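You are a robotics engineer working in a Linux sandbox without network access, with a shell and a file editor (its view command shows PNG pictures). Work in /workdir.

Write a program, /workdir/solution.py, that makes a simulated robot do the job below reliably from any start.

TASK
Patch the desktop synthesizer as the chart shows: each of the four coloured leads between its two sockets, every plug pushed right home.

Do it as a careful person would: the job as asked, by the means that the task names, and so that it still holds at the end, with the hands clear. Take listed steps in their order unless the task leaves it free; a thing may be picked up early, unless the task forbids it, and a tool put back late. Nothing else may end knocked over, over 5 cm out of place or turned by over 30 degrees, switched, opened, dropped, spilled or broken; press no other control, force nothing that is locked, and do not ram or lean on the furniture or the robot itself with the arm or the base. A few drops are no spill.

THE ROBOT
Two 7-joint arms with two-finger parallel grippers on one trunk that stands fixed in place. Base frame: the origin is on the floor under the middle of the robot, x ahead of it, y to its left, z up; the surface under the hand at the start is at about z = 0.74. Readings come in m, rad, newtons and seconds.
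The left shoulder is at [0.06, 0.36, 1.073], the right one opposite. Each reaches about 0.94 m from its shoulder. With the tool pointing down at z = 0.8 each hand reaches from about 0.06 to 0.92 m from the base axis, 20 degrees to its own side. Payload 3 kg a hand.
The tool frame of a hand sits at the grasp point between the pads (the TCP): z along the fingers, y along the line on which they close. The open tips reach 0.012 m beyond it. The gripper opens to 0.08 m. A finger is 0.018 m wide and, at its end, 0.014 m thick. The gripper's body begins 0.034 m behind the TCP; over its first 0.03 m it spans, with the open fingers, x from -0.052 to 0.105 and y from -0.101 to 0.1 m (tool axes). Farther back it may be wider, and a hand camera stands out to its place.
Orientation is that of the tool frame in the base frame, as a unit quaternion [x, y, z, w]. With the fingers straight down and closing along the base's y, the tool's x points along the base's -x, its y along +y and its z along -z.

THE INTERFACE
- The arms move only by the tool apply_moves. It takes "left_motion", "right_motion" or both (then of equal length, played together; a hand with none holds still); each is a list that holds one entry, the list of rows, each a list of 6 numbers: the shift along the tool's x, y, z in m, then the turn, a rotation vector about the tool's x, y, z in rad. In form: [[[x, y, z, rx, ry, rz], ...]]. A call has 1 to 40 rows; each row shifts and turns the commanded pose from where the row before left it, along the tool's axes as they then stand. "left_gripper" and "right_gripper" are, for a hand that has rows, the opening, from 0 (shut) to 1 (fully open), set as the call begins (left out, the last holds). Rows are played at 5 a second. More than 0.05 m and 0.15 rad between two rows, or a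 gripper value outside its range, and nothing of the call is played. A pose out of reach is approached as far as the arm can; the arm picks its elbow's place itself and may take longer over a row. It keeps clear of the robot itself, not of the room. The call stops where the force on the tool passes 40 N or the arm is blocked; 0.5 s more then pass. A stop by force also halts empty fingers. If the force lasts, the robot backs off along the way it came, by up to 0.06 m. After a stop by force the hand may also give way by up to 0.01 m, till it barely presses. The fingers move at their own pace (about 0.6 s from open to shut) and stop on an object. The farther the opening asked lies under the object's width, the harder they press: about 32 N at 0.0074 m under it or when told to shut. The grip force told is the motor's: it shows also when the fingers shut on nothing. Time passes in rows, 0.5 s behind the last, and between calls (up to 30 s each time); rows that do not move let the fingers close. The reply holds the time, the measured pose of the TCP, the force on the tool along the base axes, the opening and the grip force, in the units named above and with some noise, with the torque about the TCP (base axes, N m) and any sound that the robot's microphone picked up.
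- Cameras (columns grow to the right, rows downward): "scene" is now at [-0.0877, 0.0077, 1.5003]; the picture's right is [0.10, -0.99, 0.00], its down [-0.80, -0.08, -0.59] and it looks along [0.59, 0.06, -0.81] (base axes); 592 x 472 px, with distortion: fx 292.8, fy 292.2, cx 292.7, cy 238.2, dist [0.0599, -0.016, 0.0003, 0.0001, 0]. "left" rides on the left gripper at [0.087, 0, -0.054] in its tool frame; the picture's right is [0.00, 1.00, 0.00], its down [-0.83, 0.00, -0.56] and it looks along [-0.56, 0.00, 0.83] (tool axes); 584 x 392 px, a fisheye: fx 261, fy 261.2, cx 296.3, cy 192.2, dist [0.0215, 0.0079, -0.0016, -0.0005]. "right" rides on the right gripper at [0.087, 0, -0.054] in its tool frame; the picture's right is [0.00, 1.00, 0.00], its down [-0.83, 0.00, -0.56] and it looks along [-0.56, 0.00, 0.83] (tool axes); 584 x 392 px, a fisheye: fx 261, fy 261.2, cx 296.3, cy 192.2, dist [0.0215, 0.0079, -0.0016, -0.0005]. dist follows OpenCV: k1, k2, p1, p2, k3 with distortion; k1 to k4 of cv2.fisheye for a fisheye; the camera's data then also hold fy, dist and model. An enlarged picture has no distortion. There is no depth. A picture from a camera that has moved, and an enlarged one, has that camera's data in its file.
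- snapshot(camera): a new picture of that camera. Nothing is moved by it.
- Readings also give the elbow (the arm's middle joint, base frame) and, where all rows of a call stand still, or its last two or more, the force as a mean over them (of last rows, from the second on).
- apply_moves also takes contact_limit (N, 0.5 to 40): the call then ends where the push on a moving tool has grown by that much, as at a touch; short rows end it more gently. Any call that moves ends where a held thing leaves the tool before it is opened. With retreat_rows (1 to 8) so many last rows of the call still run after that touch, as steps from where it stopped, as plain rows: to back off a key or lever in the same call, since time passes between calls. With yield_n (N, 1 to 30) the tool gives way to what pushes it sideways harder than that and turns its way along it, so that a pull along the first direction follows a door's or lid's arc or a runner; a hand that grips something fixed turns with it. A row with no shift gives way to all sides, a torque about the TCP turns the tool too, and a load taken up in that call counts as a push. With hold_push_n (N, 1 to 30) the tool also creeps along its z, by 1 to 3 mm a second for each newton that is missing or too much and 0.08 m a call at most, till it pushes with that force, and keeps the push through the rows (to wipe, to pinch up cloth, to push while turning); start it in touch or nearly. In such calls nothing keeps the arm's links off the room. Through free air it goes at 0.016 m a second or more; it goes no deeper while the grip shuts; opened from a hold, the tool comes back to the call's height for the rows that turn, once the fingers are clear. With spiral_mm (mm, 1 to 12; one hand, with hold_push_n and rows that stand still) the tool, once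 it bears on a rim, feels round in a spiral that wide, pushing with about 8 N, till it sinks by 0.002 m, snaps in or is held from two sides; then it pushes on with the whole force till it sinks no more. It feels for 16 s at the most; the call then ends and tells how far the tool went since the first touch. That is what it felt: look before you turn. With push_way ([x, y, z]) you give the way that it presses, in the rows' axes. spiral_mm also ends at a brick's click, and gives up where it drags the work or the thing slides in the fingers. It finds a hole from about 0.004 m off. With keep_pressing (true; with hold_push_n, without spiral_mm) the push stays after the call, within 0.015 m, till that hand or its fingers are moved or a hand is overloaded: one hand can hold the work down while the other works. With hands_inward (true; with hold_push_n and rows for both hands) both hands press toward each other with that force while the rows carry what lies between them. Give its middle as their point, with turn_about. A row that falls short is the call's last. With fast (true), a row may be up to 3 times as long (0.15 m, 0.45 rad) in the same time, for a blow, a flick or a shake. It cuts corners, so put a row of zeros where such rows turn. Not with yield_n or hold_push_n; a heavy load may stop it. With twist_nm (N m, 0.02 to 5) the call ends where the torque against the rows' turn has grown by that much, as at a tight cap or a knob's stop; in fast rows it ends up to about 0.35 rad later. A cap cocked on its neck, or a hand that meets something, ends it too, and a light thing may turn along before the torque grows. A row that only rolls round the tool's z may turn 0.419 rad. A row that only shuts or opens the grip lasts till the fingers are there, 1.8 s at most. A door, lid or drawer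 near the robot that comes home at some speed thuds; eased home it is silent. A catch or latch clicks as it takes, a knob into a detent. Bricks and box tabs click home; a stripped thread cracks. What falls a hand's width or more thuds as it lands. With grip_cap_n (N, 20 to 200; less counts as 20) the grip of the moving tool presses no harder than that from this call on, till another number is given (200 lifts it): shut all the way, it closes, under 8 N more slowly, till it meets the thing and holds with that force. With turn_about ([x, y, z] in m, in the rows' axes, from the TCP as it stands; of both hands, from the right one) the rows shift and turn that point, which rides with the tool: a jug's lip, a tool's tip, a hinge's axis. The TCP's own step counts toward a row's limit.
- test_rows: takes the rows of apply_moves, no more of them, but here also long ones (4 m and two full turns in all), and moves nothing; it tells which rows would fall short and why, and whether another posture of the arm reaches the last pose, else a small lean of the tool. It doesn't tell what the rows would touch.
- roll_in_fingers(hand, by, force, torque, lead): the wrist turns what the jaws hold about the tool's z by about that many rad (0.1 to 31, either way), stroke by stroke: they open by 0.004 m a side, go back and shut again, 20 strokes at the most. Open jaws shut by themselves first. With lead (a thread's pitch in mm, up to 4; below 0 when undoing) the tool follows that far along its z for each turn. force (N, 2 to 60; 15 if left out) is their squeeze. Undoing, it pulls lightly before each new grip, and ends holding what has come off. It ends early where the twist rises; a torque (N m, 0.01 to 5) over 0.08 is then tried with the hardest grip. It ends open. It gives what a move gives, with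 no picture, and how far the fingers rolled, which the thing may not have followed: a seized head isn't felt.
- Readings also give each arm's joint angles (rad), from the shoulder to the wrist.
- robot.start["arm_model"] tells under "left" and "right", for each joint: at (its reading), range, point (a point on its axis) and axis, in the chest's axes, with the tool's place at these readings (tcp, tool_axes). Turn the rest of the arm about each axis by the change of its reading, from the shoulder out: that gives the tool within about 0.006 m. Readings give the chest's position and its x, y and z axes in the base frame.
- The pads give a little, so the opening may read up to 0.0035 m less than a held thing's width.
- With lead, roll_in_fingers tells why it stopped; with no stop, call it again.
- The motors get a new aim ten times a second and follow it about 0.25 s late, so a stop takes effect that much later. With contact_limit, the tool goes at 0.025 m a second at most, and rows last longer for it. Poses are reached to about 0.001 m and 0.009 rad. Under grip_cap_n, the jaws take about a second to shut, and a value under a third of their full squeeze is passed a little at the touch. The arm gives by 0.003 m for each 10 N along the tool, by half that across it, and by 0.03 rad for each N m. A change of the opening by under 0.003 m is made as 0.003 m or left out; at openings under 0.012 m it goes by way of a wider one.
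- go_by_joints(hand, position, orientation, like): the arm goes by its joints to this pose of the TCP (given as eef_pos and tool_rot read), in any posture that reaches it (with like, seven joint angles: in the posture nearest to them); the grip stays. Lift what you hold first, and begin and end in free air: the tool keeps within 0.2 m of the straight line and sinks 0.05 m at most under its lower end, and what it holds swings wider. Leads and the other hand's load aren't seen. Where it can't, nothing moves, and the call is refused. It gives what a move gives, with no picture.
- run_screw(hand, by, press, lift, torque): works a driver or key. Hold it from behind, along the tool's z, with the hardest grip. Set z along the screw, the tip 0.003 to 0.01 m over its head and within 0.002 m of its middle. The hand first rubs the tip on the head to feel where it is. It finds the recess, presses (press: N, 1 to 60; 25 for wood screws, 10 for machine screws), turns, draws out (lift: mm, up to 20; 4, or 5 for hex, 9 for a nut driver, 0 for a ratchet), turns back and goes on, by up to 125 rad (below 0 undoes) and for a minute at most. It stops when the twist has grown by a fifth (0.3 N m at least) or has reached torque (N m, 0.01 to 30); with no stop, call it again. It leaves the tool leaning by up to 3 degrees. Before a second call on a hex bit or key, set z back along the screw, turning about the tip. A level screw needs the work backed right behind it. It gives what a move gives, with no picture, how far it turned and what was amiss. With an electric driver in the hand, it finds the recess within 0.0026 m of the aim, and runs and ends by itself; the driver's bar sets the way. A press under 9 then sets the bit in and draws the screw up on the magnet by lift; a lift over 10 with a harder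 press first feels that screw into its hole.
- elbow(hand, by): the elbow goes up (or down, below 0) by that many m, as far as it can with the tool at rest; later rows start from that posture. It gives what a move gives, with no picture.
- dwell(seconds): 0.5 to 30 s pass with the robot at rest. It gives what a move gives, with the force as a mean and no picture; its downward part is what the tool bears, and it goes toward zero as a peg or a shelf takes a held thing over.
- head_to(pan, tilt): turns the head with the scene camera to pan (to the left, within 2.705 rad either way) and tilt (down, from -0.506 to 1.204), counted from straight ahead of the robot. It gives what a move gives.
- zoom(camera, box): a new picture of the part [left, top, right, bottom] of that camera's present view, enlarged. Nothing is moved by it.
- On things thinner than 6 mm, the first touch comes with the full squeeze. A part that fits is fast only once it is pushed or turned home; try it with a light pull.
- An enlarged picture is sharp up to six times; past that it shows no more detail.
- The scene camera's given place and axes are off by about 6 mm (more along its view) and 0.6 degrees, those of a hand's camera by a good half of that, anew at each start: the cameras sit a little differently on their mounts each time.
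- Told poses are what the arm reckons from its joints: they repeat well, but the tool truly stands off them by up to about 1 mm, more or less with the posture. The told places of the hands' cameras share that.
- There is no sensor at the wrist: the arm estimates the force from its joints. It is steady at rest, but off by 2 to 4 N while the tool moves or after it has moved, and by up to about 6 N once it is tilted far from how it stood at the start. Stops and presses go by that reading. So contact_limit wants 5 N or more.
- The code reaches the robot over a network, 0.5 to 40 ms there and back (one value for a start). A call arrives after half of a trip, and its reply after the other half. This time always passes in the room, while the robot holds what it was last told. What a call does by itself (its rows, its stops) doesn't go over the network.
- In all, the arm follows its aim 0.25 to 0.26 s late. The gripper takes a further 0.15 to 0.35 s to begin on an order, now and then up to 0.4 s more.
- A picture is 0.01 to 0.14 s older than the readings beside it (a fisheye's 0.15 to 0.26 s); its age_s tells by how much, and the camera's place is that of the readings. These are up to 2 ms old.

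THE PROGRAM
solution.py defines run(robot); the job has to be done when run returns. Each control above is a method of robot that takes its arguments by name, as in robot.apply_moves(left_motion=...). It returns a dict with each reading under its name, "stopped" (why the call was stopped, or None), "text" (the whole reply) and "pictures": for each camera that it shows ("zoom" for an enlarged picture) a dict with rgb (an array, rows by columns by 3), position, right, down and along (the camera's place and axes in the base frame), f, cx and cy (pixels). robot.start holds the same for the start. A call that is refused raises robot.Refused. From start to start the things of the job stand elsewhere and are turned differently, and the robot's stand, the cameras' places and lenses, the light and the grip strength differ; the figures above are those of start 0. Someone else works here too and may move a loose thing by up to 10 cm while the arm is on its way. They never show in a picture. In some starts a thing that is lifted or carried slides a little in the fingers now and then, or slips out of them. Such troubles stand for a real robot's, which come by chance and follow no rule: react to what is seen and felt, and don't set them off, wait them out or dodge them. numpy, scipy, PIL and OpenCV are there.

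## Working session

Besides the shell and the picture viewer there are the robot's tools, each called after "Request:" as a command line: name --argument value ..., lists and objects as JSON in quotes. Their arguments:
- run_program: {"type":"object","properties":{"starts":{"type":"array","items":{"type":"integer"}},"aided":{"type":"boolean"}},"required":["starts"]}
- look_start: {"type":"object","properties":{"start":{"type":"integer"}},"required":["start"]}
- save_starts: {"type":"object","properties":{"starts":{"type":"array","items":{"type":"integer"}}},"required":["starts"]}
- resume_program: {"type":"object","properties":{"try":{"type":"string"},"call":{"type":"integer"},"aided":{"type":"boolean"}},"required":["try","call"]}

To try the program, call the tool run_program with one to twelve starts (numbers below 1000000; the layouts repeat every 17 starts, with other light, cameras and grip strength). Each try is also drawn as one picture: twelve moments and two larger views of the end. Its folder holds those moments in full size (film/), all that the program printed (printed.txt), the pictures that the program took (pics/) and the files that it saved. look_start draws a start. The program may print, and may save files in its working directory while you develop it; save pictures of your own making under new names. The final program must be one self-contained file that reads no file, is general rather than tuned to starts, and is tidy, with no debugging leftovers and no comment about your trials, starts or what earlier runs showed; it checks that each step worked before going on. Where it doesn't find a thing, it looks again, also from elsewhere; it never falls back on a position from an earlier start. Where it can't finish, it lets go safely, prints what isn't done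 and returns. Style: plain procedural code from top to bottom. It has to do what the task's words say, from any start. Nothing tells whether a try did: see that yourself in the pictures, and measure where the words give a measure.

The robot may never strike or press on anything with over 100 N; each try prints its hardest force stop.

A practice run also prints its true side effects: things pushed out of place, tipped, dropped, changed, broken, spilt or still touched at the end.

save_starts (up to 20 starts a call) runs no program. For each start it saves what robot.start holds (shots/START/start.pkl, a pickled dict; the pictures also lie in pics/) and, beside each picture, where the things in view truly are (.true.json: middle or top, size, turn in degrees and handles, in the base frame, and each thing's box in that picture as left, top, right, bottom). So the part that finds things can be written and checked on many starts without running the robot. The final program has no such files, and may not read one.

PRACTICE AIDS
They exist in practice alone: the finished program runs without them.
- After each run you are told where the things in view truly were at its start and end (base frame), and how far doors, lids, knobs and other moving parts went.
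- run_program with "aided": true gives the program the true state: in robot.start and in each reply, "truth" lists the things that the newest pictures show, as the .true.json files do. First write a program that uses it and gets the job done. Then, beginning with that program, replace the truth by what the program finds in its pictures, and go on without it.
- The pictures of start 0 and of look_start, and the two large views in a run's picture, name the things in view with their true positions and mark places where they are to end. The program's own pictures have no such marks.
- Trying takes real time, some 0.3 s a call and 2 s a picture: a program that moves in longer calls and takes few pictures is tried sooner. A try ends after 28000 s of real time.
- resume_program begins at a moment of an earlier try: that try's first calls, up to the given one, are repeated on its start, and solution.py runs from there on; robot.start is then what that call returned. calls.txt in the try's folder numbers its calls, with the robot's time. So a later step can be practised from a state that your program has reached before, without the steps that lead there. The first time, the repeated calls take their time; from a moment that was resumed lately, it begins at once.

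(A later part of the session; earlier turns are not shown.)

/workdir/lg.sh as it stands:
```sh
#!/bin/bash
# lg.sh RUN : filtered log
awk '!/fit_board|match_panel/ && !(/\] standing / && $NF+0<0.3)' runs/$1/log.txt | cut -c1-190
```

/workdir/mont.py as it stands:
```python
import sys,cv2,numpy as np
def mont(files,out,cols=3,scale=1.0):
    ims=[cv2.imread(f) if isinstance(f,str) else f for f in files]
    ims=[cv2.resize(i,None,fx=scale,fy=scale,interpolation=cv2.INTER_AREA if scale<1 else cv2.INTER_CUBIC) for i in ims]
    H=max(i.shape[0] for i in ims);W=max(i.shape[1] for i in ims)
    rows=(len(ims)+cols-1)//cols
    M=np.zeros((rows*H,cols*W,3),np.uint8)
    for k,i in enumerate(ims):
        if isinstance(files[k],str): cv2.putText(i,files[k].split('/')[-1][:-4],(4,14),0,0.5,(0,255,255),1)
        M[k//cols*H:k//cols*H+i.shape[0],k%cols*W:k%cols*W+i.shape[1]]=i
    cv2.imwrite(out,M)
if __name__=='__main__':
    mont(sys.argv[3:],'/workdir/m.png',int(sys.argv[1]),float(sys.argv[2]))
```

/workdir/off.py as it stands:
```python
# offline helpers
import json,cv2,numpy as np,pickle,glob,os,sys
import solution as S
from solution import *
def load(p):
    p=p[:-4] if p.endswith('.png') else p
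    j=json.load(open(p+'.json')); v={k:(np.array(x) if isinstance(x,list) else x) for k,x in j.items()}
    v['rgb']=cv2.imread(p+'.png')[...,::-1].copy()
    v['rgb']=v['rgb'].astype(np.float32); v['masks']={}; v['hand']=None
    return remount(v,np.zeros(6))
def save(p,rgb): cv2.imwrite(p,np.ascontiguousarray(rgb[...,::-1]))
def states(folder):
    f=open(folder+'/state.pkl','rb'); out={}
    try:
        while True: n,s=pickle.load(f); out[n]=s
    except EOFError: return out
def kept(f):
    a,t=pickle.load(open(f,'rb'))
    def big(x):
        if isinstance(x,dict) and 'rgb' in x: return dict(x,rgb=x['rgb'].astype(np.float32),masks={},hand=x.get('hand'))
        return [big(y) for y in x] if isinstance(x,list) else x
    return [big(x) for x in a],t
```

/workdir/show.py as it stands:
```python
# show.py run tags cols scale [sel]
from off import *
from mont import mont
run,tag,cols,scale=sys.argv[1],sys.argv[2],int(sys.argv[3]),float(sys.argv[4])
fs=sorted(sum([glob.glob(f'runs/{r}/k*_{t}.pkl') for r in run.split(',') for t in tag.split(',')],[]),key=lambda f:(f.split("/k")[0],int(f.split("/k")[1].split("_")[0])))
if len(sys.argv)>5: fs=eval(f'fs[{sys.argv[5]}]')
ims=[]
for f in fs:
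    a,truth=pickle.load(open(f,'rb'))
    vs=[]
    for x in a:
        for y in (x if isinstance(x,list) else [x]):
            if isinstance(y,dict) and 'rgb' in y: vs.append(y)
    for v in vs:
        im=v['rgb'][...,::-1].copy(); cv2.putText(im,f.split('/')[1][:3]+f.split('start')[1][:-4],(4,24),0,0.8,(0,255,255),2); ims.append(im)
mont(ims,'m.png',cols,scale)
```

```bash
cd /workdir; ./lg.sh 024_start6 | grep -v "\] standing" | head -70
```

```text
[55] racks {'red': [10, 12], 'blue': [14, 16], 'yellow': [11, 13], 'green': [15, 17]}
[62] plan red OSC OUT left (0.0, 0.0, -0.0)
[76] hold [-0.464 -0.716  0.   ] [0. 0.] [-0.451 -0.724  0.   ] 1.27
[80] pushed True [  1.203   0.089 -30.66 ] [-3.7, -0.1, 29.3]
[91] plan yellow ENV OUT right (0.0, 0.0, 0.018)
[104] hold [-0.018  0.522  0.75 ] [0. 0.] [0.019 0.522 0.75 ] 1.222
[107] pushed True [  0.576   0.416 -31.253] [-4.3, -2.7, 29.2]
[118] plan blue FILTER OUT left (0.262, 0.262, -0.018)
[132] hold [-0.294 -0.801  0.079] [15. 15.] [-0.233 -0.824 -0.   ] 1.157
[135] pushed True [  1.192   0.523 -30.218] [-2.5, 0.9, 29.7]
[147] plan green LFO OUT right (0.0, 0.0, -0.018)
[160] hold [-0.232  0.267 -0.25 ] [0. 0.] [-0.241  0.259 -0.25 ] 1.155
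[163] pushed True [  0.243  -0.294 -31.015] [-3.6, 0.4, 29.6]
[175] plan red FILTER IN left (0.0, 0.0, -0.105)
[189] hold [ 0.   -0.25  0.25] [ 0. -0.] [ 0.   -0.25  0.25] 1.068
[192] pushed True [  1.186   0.928 -30.87 ] [-3.2, 0.3, 29.5]
[203] plan yellow CUTOFF IN right (0.0, 0.0, 0.402)
[216] hold [ 0.286 -0.241  0.22 ] [0.   3.58] [ 2.711 -0.194  0.313] 0.977
[219] pushed True [  0.892  -0.295 -31.279] [-1.7, -1.0, 29.2]
[230] plan blue AMP IN left (0.175, 0.175, -0.82)
[245] hold [-1.918  0.197  3.821] [ 10.    -71.508] [-35.549   0.753  36.272] 0.735
[245] TROUBLE the plug has turned too far in the fingers
[252] lies [(array([0.07 , 0.017, 0.797]), 0), (array([ 0.001, -0.06 ,  0.812]), 90)]
[293] stock blue [2] {0, 2, 3, 4, 6, 7}
[299] plan green PITCH IN right (0.0, 0.0, 0.629)
[314] hold [0.96  0.    0.502] [0.    3.581] [3.362 0.059 0.637] 0.995
[317] pushed True [  0.549  -0.152 -31.122] [-3.0, -1.7, 28.7]
[342] thickest blue [ 0.    -0.08   0.813] [0.911 0.915 0.935 0.941 0.954 0.97 ]
[348] plan blue FILTER OUT right (0.0, 0.0, 0.087)
[367] hold [-2.476 -0.     0.972] [  0.    -53.428] [-32.016  -0.     18.331] 0.667
[371] TROUBLE the right hand cannot reach FILTER OUT as it holds the plug
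[377] lies [(array([0.07 , 0.014, 0.798]), 0), (array([-0.02 , -0.047,  0.811]), 90)]
[418] stock blue [2] {0, 3, 4, 5, 6, 7}
[438] thickest blue [-0.024 -0.064  0.807] [0.808 0.84  0.877 0.971 0.981 0.984]
[462] plan blue FILTER OUT right (0.087, 0.087, -0.088)
[472] TROUBLE the plug slipped out of the right hand
[474] lies [(array([ 0.161, -0.002,  0.799]), 1), (array([ 0.085, -0.068,  0.812]), 88)]
[515] stock blue [2] {0, 3, 4, 5, 6, 7}
[519] TROUBLE the left hand did not get where it was sent
[522] lies [(array([0.07 , 0.016, 0.799]), 1), (array([ 0.007, -0.062,  0.812]), 88)]
[563] stock blue [2] {0, 3, 4, 5, 6, 7}
[568] TROUBLE the left hand did not get where it was sent
[571] lies [(array([0.07 , 0.016, 0.799]), 1), (array([ 0.007, -0.063,  0.812]), 88)]
[612] stock blue [2] {0, 3, 4, 5, 6, 7}
[616] TROUBLE the left hand did not get where it was sent
[619] lies [(array([0.07 , 0.016, 0.799]), 1), (array([ 0.008, -0.063,  0.812]), 88)]
[660] stock blue [2] {0, 3, 4, 5, 6, 7}
[664] TROUBLE the left hand did not get where it was sent
[667] lies [(array([0.07 , 0.016, 0.799]), 1), (array([ 0.008, -0.063,  0.812]), 88)]
[670] TROUBLE the left hand did not get where it was sent
[673] lies [(array([0.07 , 0.016, 0.799]), 1), (array([ 0.008, -0.063,  0.812]), 88)]
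[714] stock blue [2] {0, 3, 4, 5, 6, 7}
[718] TROUBLE the left hand did not get where it was sent
[721] lies [(array([0.07 , 0.016, 0.799]), 1), (array([ 0.007, -0.062,  0.812]), 88)]
[763] stock blue [2] {0, 3, 4, 5, 6, 7}
[767] TROUBLE the left hand did not get where it was sent
[770] lies [(array([0.07 , 0.016, 0.799]), 1), (array([ 0.008, -0.062,  0.812]), 88)]
[812] stock blue [2] {0, 3, 4, 5, 6, 7}
[816] TROUBLE the left hand did not get where it was sent
[819] lies [(array([0.07 , 0.016, 0.799]), 1), (array([ 0.008, -0.063,  0.812]), 88)]
[860] stock blue [2] {0, 3, 4, 5, 6, 7}
[864] TROUBLE the left hand did not get where it was sent
[867] lies [(array([0.07 , 0.016, 0.799]), 1), (array([ 0.007, -0.063,  0.812]), 88)]
[908] stock blue [2] {0, 3, 4, 5, 6, 7}
[912] TROUBLE the left hand did not get where it was sent
[915] lies [(array([0.07 , 0.016, 0.799]), 1), (array([ 0.007, -0.063,  0.812]), 88)]
[944] looked over {0, 5}
[960] TROUBLE the left hand did not get where it was sent
[963] lies [(array([0.07 , 0.125, 0.797]), 0), (array([-0.   ,  0.041,  0.797]), 0)]
[1000] stock red [0, 6] {3, 4, 6, 7}
```

```bash
cd /workdir && sed -n '231,238p;349,360p;462,473p' runs/024_start6/trace.txt | cut -c1-300; python3 show.py 024_start6 side,top 6 0.42 "6:12"
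```

```text
231 left n=7 {'left_gripper': 0.42500000000000004} -> t=354.5 [0.6147, 0.2522, 0.8335] F=[-1.6, -1.1, -0.6] T=[0.17, -0.22, 0.01] gap=0.0344 q=[0.456, 0.424, -0.241, 2.236, 0.541, 0.391, -1.068]  
232 left n=4 {'contact_limit': 10} -> t=356.3 [0.6147, 0.2533, 0.8009] F=[-1.7, -0.9, 0.9] T=[0.16, -0.35, -0.04] gap=0.0344 q=[0.421, 0.503, -0.194, 2.215, 0.583, 0.335, -1.105]  
233 left n=1 {'contact_limit': 10} -> t=357.0 [0.6133, 0.2517, 0.8022] F=[-1.3, -0.3, -0.5] T=[0.08, -0.37, 0.03] gap=0.0344 q=[0.426, 0.497, -0.195, 2.22, 0.581, 0.333, -1.1]  
234 left n=1 {'contact_limit': 10} -> t=357.7 [0.6144, 0.2526, 0.8022] F=[-0.8, -0.8, -0.5] T=[0.17, -0.32, -0.03] gap=0.0344 q=[0.408, 0.497, -0.183, 2.215, 0.59, 0.339, -1.122]  
235 left n=4 {'left_gripper': 0.0} -> t=359.8 [0.6145, 0.2528, 0.8022] F=[-0.6, -0.1, -0.4] T=[0.17, -0.3, -0.06] gap=0.0146 q=[0.408, 0.497, -0.183, 2.215, 0.59, 0.339, -1.121]  
236 left n=4 {} -> t=361.1 [0.6146, 0.2525, 0.8491] F=[-1.0, -1.0, -1.0] T=[0.03, -0.23, -0.08] gap=0.0146 q=[0.457, 0.386, -0.25, 2.244, 0.496, 0.419, -1.038]  
237 left n=22 {} -> t=366.0 [0.7115, -0.1348, 0.8812] F=[-1.0, 0.2, -1.5] T=[-0.07, -0.18, 0.04] gap=0.0146 q=[0.885, 1.124, -0.428, 0.887, 0.305, 1.054, 0.583]  
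238 left n=2 {'contact_limit': 10} -> t=367.2 [0.711, -0.1358, 0.8645] F=[-1.1, -0.1, 0.7] T=[0.11, -0.07, 0.08] gap=0.0146 q=[0.88, 1.143, -0.415, 0.895, 0.311, 1.019, 0.572]  
349 right n=7 {'right_gripper': 0.42500000000000004} -> t=531.8 [0.782, -0.0517, 0.8529] F=[-1.0, -2.3, 2.1] T=[-0.01, -0.2, 0.3] gap=0.034 q=[0.435, 1.058, -0.054, 0.976, 0.049, 1.107, 0.297]  
350 right n=4 {'contact_limit': 10} -> t=533.6 [0.7818, -0.0519, 0.8237] F=[0.1, -2.6, 5.1] T=[0.07, -0.15, 0.16] gap=0.0338 q=[0.429, 1.112, -0.049, 0.951, 0.052, 1.082, 0.295]  
351 right n=1 {'contact_limit': 10} -> t=534.3 [0.7828, -0.0518, 0.8227] F=[-0.7, -1.6, 6.7] T=[-0.03, -0.14, 0.2] gap=0.0338 q=[0.428, 1.119, -0.047, 0.942, 0.052, 1.084, 0.295]  
352 right n=1 {'contact_limit': 10} -> t=535.0 [0.7818, -0.0516, 0.8225] F=[0.9, -3.1, 7.7] T=[0.13, -0.17, 0.09] gap=0.0338 q=[0.433, 1.103, -0.052, 0.972, 0.049, 1.059, 0.3]  
353 right n=4 {'right_gripper': 0.0} -> t=536.7 [0.7815, -0.0518, 0.8223] F=[-3.8, -1.5, 9.0] T=[-0.07, -0.25, 0.14] gap=0.0149 q=[0.433, 1.108, -0.052, 0.963, 0.049, 1.07, 0.3]  
354 right n=3 {} -> t=537.8 [0.7764, -0.0531, 0.8538] F=[-6.3, -1.5, -18.8] T=[-0.1, -0.26, -0.02] gap=0.0152 q=[0.436, 1.045, -0.052, 0.988, 0.045, 1.129, 0.302]  
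355 right n=1 {} -> t=538.5 [0.7817, -0.0524, 0.8673] F=[-3.1, -1.6, -21.1] T=[-0.05, -0.08, -0.1] gap=0.0146 q=[0.435, 1.033, -0.054, 0.981, 0.045, 1.127, 0.305]  
356 right n=4 {'contact_limit': 12} -> t=540.2 [0.7818, -0.0512, 0.8957] F=[-0.7, -0.2, 1.0] T=[0.07, -0.21, 0.15] gap=0.0028 q=[0.436, 0.997, -0.054, 0.972, 0.04, 1.169, 0.307]  stopped in row 2 (right hand): the force on the tool changed by as much as was asked; the commanded pose now l
357 right n=17 {'contact_limit': 12} -> t=542.7 [0.7488, -0.0641, 0.9078] F=[-0.1, 2.5, -4.2] T=[-0.03, 0.03, 0.0] gap=0.0028 q=[0.438, 0.822, -0.051, 1.25, 0.049, 1.082, 0.304]  stopped in row 2 (right hand): the force on the tool changed by as much as was asked; the commanded pose now l
358 right n=5 {} -> t=544.2 [0.7831, -0.0546, 0.8809] F=[-0.2, -0.3, 3.5] T=[-0.3, 0.05, 0.21] gap=0.0028 q=[0.435, 1.016, -0.063, 0.977, 0.054, 1.145, 0.38]  
359 right n=1 {} -> t=544.9 [0.7815, -0.0516, 0.8832] F=[-0.6, -1.8, 2.6] T=[-0.15, -0.06, 0.15] gap=0.0028 q=[0.436, 1.019, -0.061, 0.963, 0.056, 1.162, 0.384]  
360 right n=2 {'contact_limit': 10} -> t=546.2 [0.7818, -0.0525, 0.8647] F=[-0.8, -3.2, 3.0] T=[0.02, -0.18, 0.18] gap=0.0028 q=[0.435, 1.044, -0.059, 0.967, 0.058, 1.134, 0.382]  
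462 zoom
463 right n=7 {'right_gripper': 0.42500000000000004} -> t=694.1 [0.8085, -0.0702, 0.8536] F=[-0.5, -0.5, 1.3] T=[-0.12, 0.09, -0.14] gap=0.0337 q=[0.445, 1.086, -0.127, 0.948, 0.087, 1.033, 0.438]  
464 right n=4 {'contact_limit': 10} -> t=695.8 [0.8094, -0.0706, 0.8224] F=[-1.4, -0.8, 2.9] T=[-0.02, -0.05, 0.33] gap=0.0337 q=[0.442, 1.143, -0.124, 0.922, 0.087, 1.002, 0.44]  
465 right n=1 {'contact_limit': 10} -> t=696.5 [0.8086, -0.0707, 0.8237] F=[-2.1, 0.6, 2.1] T=[-0.18, -0.1, 0.22] gap=0.0337 q=[0.445, 1.141, -0.127, 0.922, 0.082, 1.007, 0.443]  
466 right n=4 {'right_gripper': 0.0} -> t=698.2 [0.8086, -0.0705, 0.8233] F=[-1.5, 0.3, 2.6] T=[-0.16, -0.06, 0.21] gap=0.0145 q=[0.445, 1.143, -0.127, 0.922, 0.082, 1.007, 0.443]  
467 right n=3 {} -> t=699.3 [0.8041, -0.0729, 0.8535] F=[-6.0, -0.3, -22.7] T=[-0.07, -0.18, -0.04] gap=0.0146 q=[0.447, 1.077, -0.127, 0.956, 0.08, 1.059, 0.442]  
468 right n=1 {} -> t=700.1 [0.8095, -0.0705, 0.8706] F=[-4.3, -2.6, -21.4] T=[0.06, -0.12, -0.01] gap=0.0142 q=[0.445, 1.07, -0.127, 0.929, 0.075, 1.077, 0.438]  
469 right n=1 {} -> t=700.9 [0.8103, -0.0706, 0.8699] F=[-3.0, -2.8, -21.4] T=[-0.11, -0.09, 0.03] gap=0.0142 q=[0.449, 1.061, -0.131, 0.951, 0.077, 1.051, 0.447]  
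470 right n=4 {'contact_limit': 12} -> t=703.9 [0.8145, -0.0686, 0.9444] F=[0.0, -2.1, 2.5] T=[0.08, -0.04, 0.16] gap=0.0 q=[0.445, 0.972, -0.129, 0.929, 0.072, 1.129, 0.447]  stopped in row 4 (right hand): the held thing left the tool; the commanded pose is now the measured one
471 right n=17 {'contact_limit': 12} -> t=727.0 [0.6358, -0.1554, 1.3555] F=[-2.1, 0.7, 2.3] T=[-0.11, -0.29, 0.0] gap=0.0 q=[0.401, 0.468, -0.117, 0.646, 0.054, 2.032, 0.367]  
472 right n=15 {} -> t=730.7 [0.618, -0.481, 1.0313] F=[-0.8, -1.6, 1.7] T=[0.07, -0.13, 0.26] gap=0.0 q=[0.113, 0.117, -0.337, 2.033, 0.045, 1.004, -0.244]  
473 dwell
```

View /workdir/m.png

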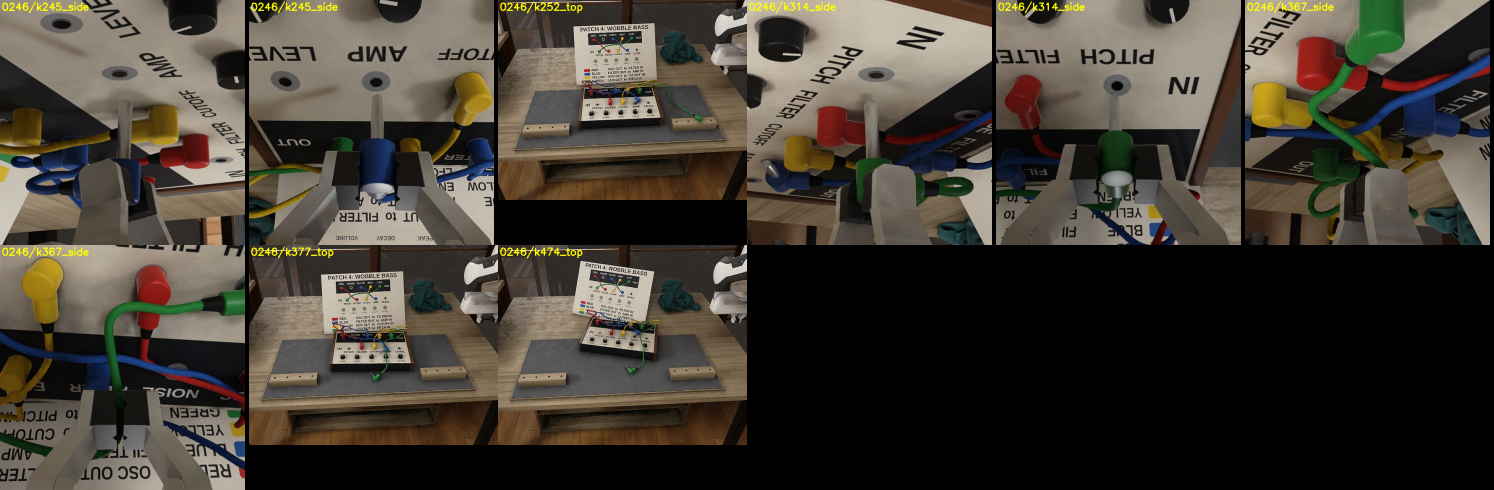

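```bash
cd /workdir && for s in 13 8 14; do echo == $s; ./lg.sh 024_start$s | grep -v "\] standing\|pushed True\|\] plan\|lies" | awk '!(/\] hold/ && $NF>0.88)' | cut -c1-130 | head -$([ $s = 14 ] && echo 30 || echo 26); done
```

```text
== 13
[55] racks {'red': [10, 12], 'blue': [14, 16], 'yellow': [11, 13], 'green': [15, 17]}
[272] TROUBLE the plug has turned too far in the fingers
[323] stock green [4] {0, 2, 3, 4, 6, 7, 8}
[342] thickest green [-0.008  0.108  0.814] [0.695 0.785 0.788 0.946 0.956 0.982]
[398] pushed False [  0.38    1.706 -29.48 ] [-1.6, -2.4, 31.2]
[411] pushed False [-0.524  0.57  -9.922] [-0.3, 0.6, 4.2]
[415] TROUBLE the lead is caught
[447] stock green [4] {0, 2, 3, 6, 7, 8}
[466] thickest green [-0.116 -0.064  0.766] [0.951 0.956 0.965 0.97  0.976 0.978]
[487] TROUBLE the plug has turned too far in the fingers
[535] stock green [] {0, 2, 3, 6, 7, 8}
[554] thickest green [-0.116 -0.068  0.766] [0.923 0.963 0.964 0.968 0.973 0.976]
[554] thickest green [ 0.08  -0.1    0.814] [0.    0.551 0.892 0.936 0.954 0.959]
[563] thickest green [ 0.072 -0.098  0.82 ] [0.971 0.98  0.98 ]
[563] loose [ 0.072 -0.099  0.818] [-0.661  0.687 -0.304] [ 0.748  0.638 -0.185] 1.361
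[573] thickest green [-0.116 -0.068  0.769] [0.971 0.972 0.976]
[573] loose [-0.117 -0.066  0.766] [0.397 0.879 0.265] [-0.281 -0.159  0.946] 1.326
[576] TROUBLE the left hand did not get where it was sent
[621] stock green [] {0, 2, 3, 6, 7, 8}
[640] thickest green [-0.116 -0.068  0.766] [0.928 0.959 0.964 0.967 0.976 0.977]
[640] thickest green [ 0.08  -0.1    0.814] [0.    0.61  0.871 0.936 0.949 0.958]
[649] thickest green [ 0.074 -0.098  0.82 ] [0.964 0.981 0.983]
[649] loose [ 0.072 -0.099  0.818] [-0.647  0.69  -0.324] [ 0.759  0.622 -0.191] 1.387
[659] thickest green [-0.116 -0.068  0.769] [0.97  0.973 0.976]
[659] loose [-0.117 -0.066  0.766] [0.456 0.878 0.146] [-0.44   0.08   0.895] 1.263
[661] TROUBLE the left hand did not get where it was sent
== 8
[55] racks {'red': [10, 12], 'blue': [14, 16], 'yellow': [13], 'green': [15, 17]}
[102] thickest yellow [-0.08  -0.196  0.759] [0.    0.    0.    0.979 0.987 0.998]
[125] thickest yellow [-0.174 -0.168  0.948] [0.911 0.916 0.963]
[125] loose [-0.173 -0.17   0.944] [-0.342  0.767 -0.542] [-0.157  0.522  0.838] 0.946
[137] thickest yellow [-0.208 -0.171  0.957] [0.928 0.938 0.955]
[137] loose [-0.208 -0.169  0.957] [ 0.008 -0.844 -0.536] [-0.093 -0.535  0.84 ] 0.806
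[149] thickest yellow [-0.207 -0.17   0.957] [0.94  0.943 0.957]
[149] loose [-0.208 -0.168  0.957] [ 0.027 -0.841 -0.541] [-0.06  -0.542  0.838] 0.804
[161] thickest yellow [-0.21  -0.167  0.959] [0.861 0.959 0.963]
[161] loose [-0.208 -0.168  0.957] [ 0.028 -0.842 -0.539] [-0.06  -0.54   0.839] 0.742
[173] thickest yellow [-0.213 -0.162  0.962] [0.916 0.943 0.967]
[173] loose [-0.215 -0.157  0.962] [-0.147 -0.831 -0.537] [-0.179 -0.511  0.841] 0.849
[185] thickest yellow [-0.21  -0.162  0.959] [0.923 0.933 0.947]
[185] loose [-0.21  -0.162  0.96 ] [-0.144 -0.819 -0.556] [-0.183 -0.53   0.828] 0.801
[206] TROUBLE the hanging yellow plug cannot be taken
[238] stock yellow [3] {0, 3}
[257] cord [2.135 6.49  0.   ] [ 0.26   0.966 -0.   ] 144
[322] cord [-3.839  2.875  0.   ] [-0.696  0.718  0.   ] 84
[419] thickest yellow [-0.108 -0.06   0.765] [0.911 0.935 0.956 0.961 0.983 0.99 ]
[427] TROUBLE something is in the way of the fingers
[440] TROUBLE something is in the way of the fingers
[453] TROUBLE something is in the way of the fingers
[461] TROUBLE the yellow plug cannot be taken
[494] stock yellow [3] {0, 2, 3, 4, 5, 6, 8}
[513] thickest yellow [-0.112 -0.06   0.765] [0.908 0.959 0.966 0.972 0.977 0.985]
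[551] TROUBLE the plug has turned too far in the fingers
== 14
[55] racks {'red': [10, 12], 'blue': [14, 16], 'yellow': [13], 'green': [15, 17]}
[102] thickest yellow [-0.072 -0.188  0.764] [0.    0.    0.    0.959 0.991 0.997]
[125] thickest yellow [-0.17  -0.062  0.959] [0.845 0.903 0.904]
[125] loose [-0.167 -0.065  0.955] [-0.36   0.714 -0.601] [0.228 0.692 0.685] 0.879
[137] thickest yellow [-0.205 -0.064  0.956] [0.909 0.935 0.951]
[137] loose [-0.207 -0.058  0.958] [ 0.005 -0.785 -0.619] [-0.18  -0.61   0.772] 0.969
[200] TROUBLE the plug has turned too far in the fingers
[236] stock blue [14] {0, 3, 7}
[256] thickest blue [0.032 0.04  0.813] [0.    0.204 0.36  0.968 0.97  0.981]
[280] thickest blue [-0.172  0.204  0.936] [0.921 0.922 0.945]
[280] loose [-0.174  0.207  0.934] [-0.902  0.307  0.304] [ 0.283 -0.111  0.953] 1.001
[292] thickest blue [-0.208  0.199  0.966] [0.883 0.884 0.948]
[292] loose [-0.208  0.2    0.962] [0.035 0.959 0.28 ] [ 0.203 -0.281  0.938] 0.906
[305] cord [ 4.646 -7.317  0.   ] [ 0.411 -0.912 -0.   ] 41
[316] cord [ 4.071 -8.286  0.   ] [ 0.455 -0.89  -0.   ] 42
[327] cord [ 3.434 -8.724  0.   ] [ 0.474 -0.881 -0.   ] 38
[338] cord [ 3.868 -7.816  0.   ] [ 0.529 -0.849 -0.   ] 38
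[349] cord [ 2.672 -9.633  0.   ] [ 0.498 -0.867 -0.   ] 64
[360] cord [ 4.279 -7.765  0.   ] [ 0.497 -0.868 -0.   ] 34
[371] cord [ 2.288 -9.737  0.   ] [ 0.502 -0.865 -0.   ] 59
[527] looked over {3, 4}
[601] looked over set()
[604] real time 1596.139
```

```bash
cd /workdir && wc -l src/*.py && cat src/10_head.py src/20_move.py
```

```text
  125 src/10_head.py
  117 src/20_move.py
  217 src/30_see.py
   45 src/35_chart.py
  116 src/40_plug.py
   99 src/45_look.py
  405 src/50_patch.py
   40 src/90_run.py
   63 src/dev.py
 1227 total
"""Patch the desktop synthesizer as its chart shows."""
from contextlib import suppress
from types import SimpleNamespace

import cv2
import numpy as np
from scipy import ndimage
from scipy.optimize import least_squares
from scipy.spatial.transform import Rotation

# The patching board, in its own frame: u away from the player, v to the left, heights from the floor (m).
MAT_Z, RACK_Z, PANEL_Z = 0.7514, 0.7855, 0.8026
NAMES = ["OSC OUT", "NOISE OUT", "FILTER OUT", "ENV OUT", "LFO OUT",
         "PITCH IN", "FILTER IN", "CUTOFF IN", "AMP IN", "LEVEL IN"]
SOCKETS = np.array([[0.058, 0.124 - 0.055 * k, PANEL_Z] for k in range(5)]
                   + [[-0.012, 0.096 - 0.055 * k, PANEL_Z] for k in range(5)])
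HOLES = np.array([[-0.110, side * (0.225 + 0.048 * k), RACK_Z] for k in range(4) for side in (1, -1)])
PLACES = np.vstack([SOCKETS, HOLES])
KNOBS = np.array([[-0.065, 0.06 * k, PANEL_Z] for k in range(-2, 3)])

# A plug, in its own frame: the origin on its top, z down the pin, the side arm and the cord along -x (m).
BODY_R, BODY_L, BEVEL, PLUG_L, PIN_R = 0.008, 0.018, 0.0012, 0.048, 0.0032
ARM_R, ARM_Z, ARM_L, HEAD_Z = 0.006, 0.008, 0.023, 0.009
TIP_Z, HANG_L, HOME_SLACK = PLUG_L - HEAD_Z, 0.40, 0.002

# Hue (degrees), its tolerance and the least saturation of each lead.
COLOURS = {"red": (1, 10, 0.4), "blue": (221, 16, 0.3), "yellow": (45, 13, 0.62), "green": (118, 30, 0.3)}
PANEL_COLOUR = np.array([1.05, 1.0, 0.91])

# The robot.
SHOULDER = {"left": np.array([0.06, 0.36]), "right": np.array([0.06, -0.36])}
OTHER = {"left": "right", "right": "left"}
SIDE = {"left": 1, "right": -1}
DOWN = np.diag([-1.0, 1.0, -1.0])
UP = np.array([0.0, 0.0, 1.0])
FULL_GAP, GRIP_GAP, FULL_STRETCH, WRIST_RANGE = 0.08, 0.034, 0.796, (-3.5, 1.95)
EASY_POSTURE = [-0.2, 0.15, 0.0, 2.0, 0.0, 1.0, -0.2]
CAMERA_PLACE = np.array([0.087, 0.0, -0.054])
CAMERA_AXES = np.array([[0.0, -0.826, -0.563], [1.0, 0.0, 0.0], [0.0, -0.563, 0.826]])

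bot = SimpleNamespace(robot=None, now=None, lens={}, mount={}, gains={}, rise={}, board=np.zeros(4),
                      patch={}, standing={}, home=set())


class Trouble(Exception):
    """A step did not work."""


# ---------------------------------------------------------------- geometry

def turn(vector):
    return Rotation.from_rotvec(vector).as_matrix()


def turn_vector(rot):
    return Rotation.from_matrix(rot).as_rotvec()


def unit(vector):
    return vector / (np.linalg.norm(vector, axis=-1, keepdims=True) + 1e-12)


def wrap(angle):
    return (angle + np.pi) % (2 * np.pi) - np.pi


def steps(span, step):
    """Even steps from -span to span."""
    return np.arange(-round(span / step), round(span / step) + 1) * step


def spread(*axes):
    """Every combination of the values on the axes, one to a row."""
    return np.stack(np.meshgrid(*axes, indexing="ij"), -1).reshape(-1, len(axes))


def pointing(yaw, lean=0.0):
    """The fingers down, the hand's camera looking along yaw, the finger tips leaning that way."""
    return turn([0, 0, yaw]) @ turn([0, -lean, 0]) @ DOWN


def heading(rot):
    """The yaw of a tool or plug frame, as pointing() takes it."""
    return np.arctan2(-rot[0, 1], rot[1, 1])


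def on_board(points, board=None):
    """Board frame to base frame. A board's place is x, y, yaw and a small rise."""
    x, y, yaw, rise = bot.board if board is None else board
    return np.asarray(points) @ turn([0, 0, yaw]).T + [x, y, rise]


def to_board(points):
    x, y, yaw, rise = bot.board
    return (np.asarray(points) - [x, y, rise]) @ turn([0, 0, yaw])


def reach(hand, point):
    return np.linalg.norm(np.asarray(point)[..., :2] - SHOULDER[hand], axis=-1)


def stretch(hand, place, rot):
    """How far the wrist is from the shoulder."""
    return np.linalg.norm(place - 0.19 * rot[:, 2] - np.r_[SHOULDER[hand], 1.073])


def bearing(hand, point):
    way = np.asarray(point)[:2] - SHOULDER[hand]
    return np.arctan2(way[1], way[0])


def wrist_angle(hand, point, yaw):
    """The last joint's angle, roughly, with the tool at this point and yaw."""
    middle = np.mean(WRIST_RANGE)
    return middle + wrap(SIDE[hand] * (yaw - bearing(hand, point)) - middle)


def within_reach(hand, place, limit):
    return place - np.r_[unit(place[:2] - SHOULDER[hand]) * max(0, reach(hand, place) - limit), 0]


def nearer_hand(point):
    return min(SIDE, key=lambda hand: reach(hand, point))


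# ---------------------------------------------------------------- moving

def tool(hand):
    """The measured place and axes of a hand's tool."""
    return np.array(bot.now[hand + "_eef_pos"]), Rotation.from_quat(bot.now[hand + "_tool_rot"]).as_matrix()


def gap(hand):
    return bot.now[hand + "_finger_gap"]


def holds(hand):
    return 0.002 < gap(hand) < 0.02


def play(hand, rows, opening=None, **options):
    """Play rows with one hand; tells whether they all ran."""
    if opening is not None:
        options[hand + "_gripper"] = float(opening / FULL_GAP)
    for first in range(0, len(rows), 40):
        options[hand + "_motion"] = [np.asarray(rows[first:first + 40], float).tolist()]
        bot.now = bot.robot.apply_moves(**options)
        if bot.now["stopped"]:
            return False
    return True


def rows_through(hand, poses, step, count=None):
    """Rows that lead from where the tool is through the poses in straight lines."""
    place, rot = tool(hand)
    rows = []
    for goal, goal_rot in poses:
        swing = SIDE[hand] * (wrist_angle(hand, goal, heading(goal_rot)) - wrist_angle(hand, place, heading(rot)))
        swing += wrap(bearing(hand, goal) - bearing(hand, place))
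        tilt = turn_vector(rot.T @ turn(-swing * UP) @ goal_rot)
        needed = max(1, np.linalg.norm(goal - place) / step, (abs(swing) + np.linalg.norm(tilt)) / 0.12)
        shares = np.linspace(0, 1, (count or int(np.ceil(needed))) + 1)
        rots = [turn(swing * share * UP) @ rot @ turn(tilt * share) for share in shares]
        rows += [np.r_[(goal - place) @ before * shares[1], turn_vector(before.T @ after)]
                 for before, after in zip(rots, rots[1:])]
        place, rot = goal, goal_rot
    return rows


def travel(hand, poses, step=0.035, opening=None, within=0.003, **options):
    """Go through the poses and end near the last; tells whether the tool got there."""
    goal, goal_rot = poses[-1]
    for _ in range(3):
        if not play(hand, rows_through(hand, poses, step), opening, **options):
            return False
        place, rot = tool(hand)
        off, askew = np.linalg.norm(goal - place), np.linalg.norm(turn_vector(rot.T @ goal_rot))
        if off < within and askew < max(0.015, 8 * within):
            break
        poses = poses[-1:]
    return off < max(within, 0.003) and askew < 0.04


def go(hand, place, rot, **options):
    return travel(hand, [(np.asarray(place, float), rot)], **options)


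def go_together(poses):
    """Both hands at once, each to its pose."""
    bot.now = bot.robot.apply_moves(**{hand + "_motion": [np.array(rows_through(hand, [pose], 0.035, 40)).tolist()]
                                       for hand, pose in poses.items()})


def shift(hand, way, **options):
    place, rot = tool(hand)
    return go(hand, place + way, rot, **options)


def fingers(hand, opening):
    play(hand, np.zeros((4, 6)), opening)


def push_down(hand, force, rows, **options):
    """Press straight down; tells whether something was heard to snap in."""
    play(hand, np.zeros((rows, 6)), hold_push_n=force, push_way=(-UP @ tool(hand)[1]).tolist(), **options)
    return "snap" in bot.now["text"] or "click" in bot.now["text"]


def withdraw(hand):
    """Let go and rise straight up."""
    if bot.now[hand + "_ft_force"][2] > 10:
        push_down(hand, 5, rows=4)
    play(hand, np.outer([0.002, 0, 0, 0, 0.012, 0.016, 0.016], np.r_[UP @ tool(hand)[1], 0, 0, 0]), GRIP_GAP)


def approach(hand, place, rot, opening=None):
    """Go over everything on the board to a pose."""
    here, here_rot = tool(hand)
    over = lambda point: np.r_[point[:2], max(point[2], 0.865)]
    if not travel(hand, [(over(here), here_rot), (over(place), rot), (place, rot)], opening=opening):
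        raise Trouble(f"the {hand} hand did not get where it was sent")


def rest(hand):
    """Up and out to the hand's own side, with the elbow brought back up if it has wandered off."""
    place, rot = tool(hand)
    aside = np.array([0.62, 0.48 * SIDE[hand], 1.03])
    if np.linalg.norm(place - aside) > 0.01:
        travel(hand, [(np.r_[place[:2], max(place[2], 0.93)], rot), (aside, DOWN)], within=0.01)
        if abs(bot.now[hand + "_joint angles"][2]) > 0.4:
            with suppress(bot.robot.Refused):
                bot.now = bot.robot.go_by_joints(hand=hand, position=aside.tolist(), orientation=[0, 1, 0, 0],
                                                 like=EASY_POSTURE)


def use(hand):
    """Make room for a hand, and take the heights as its own camera measured them."""
    if not holds(OTHER[hand]):
        rest(OTHER[hand])
    bot.board[3] = bot.rise[hand]
```

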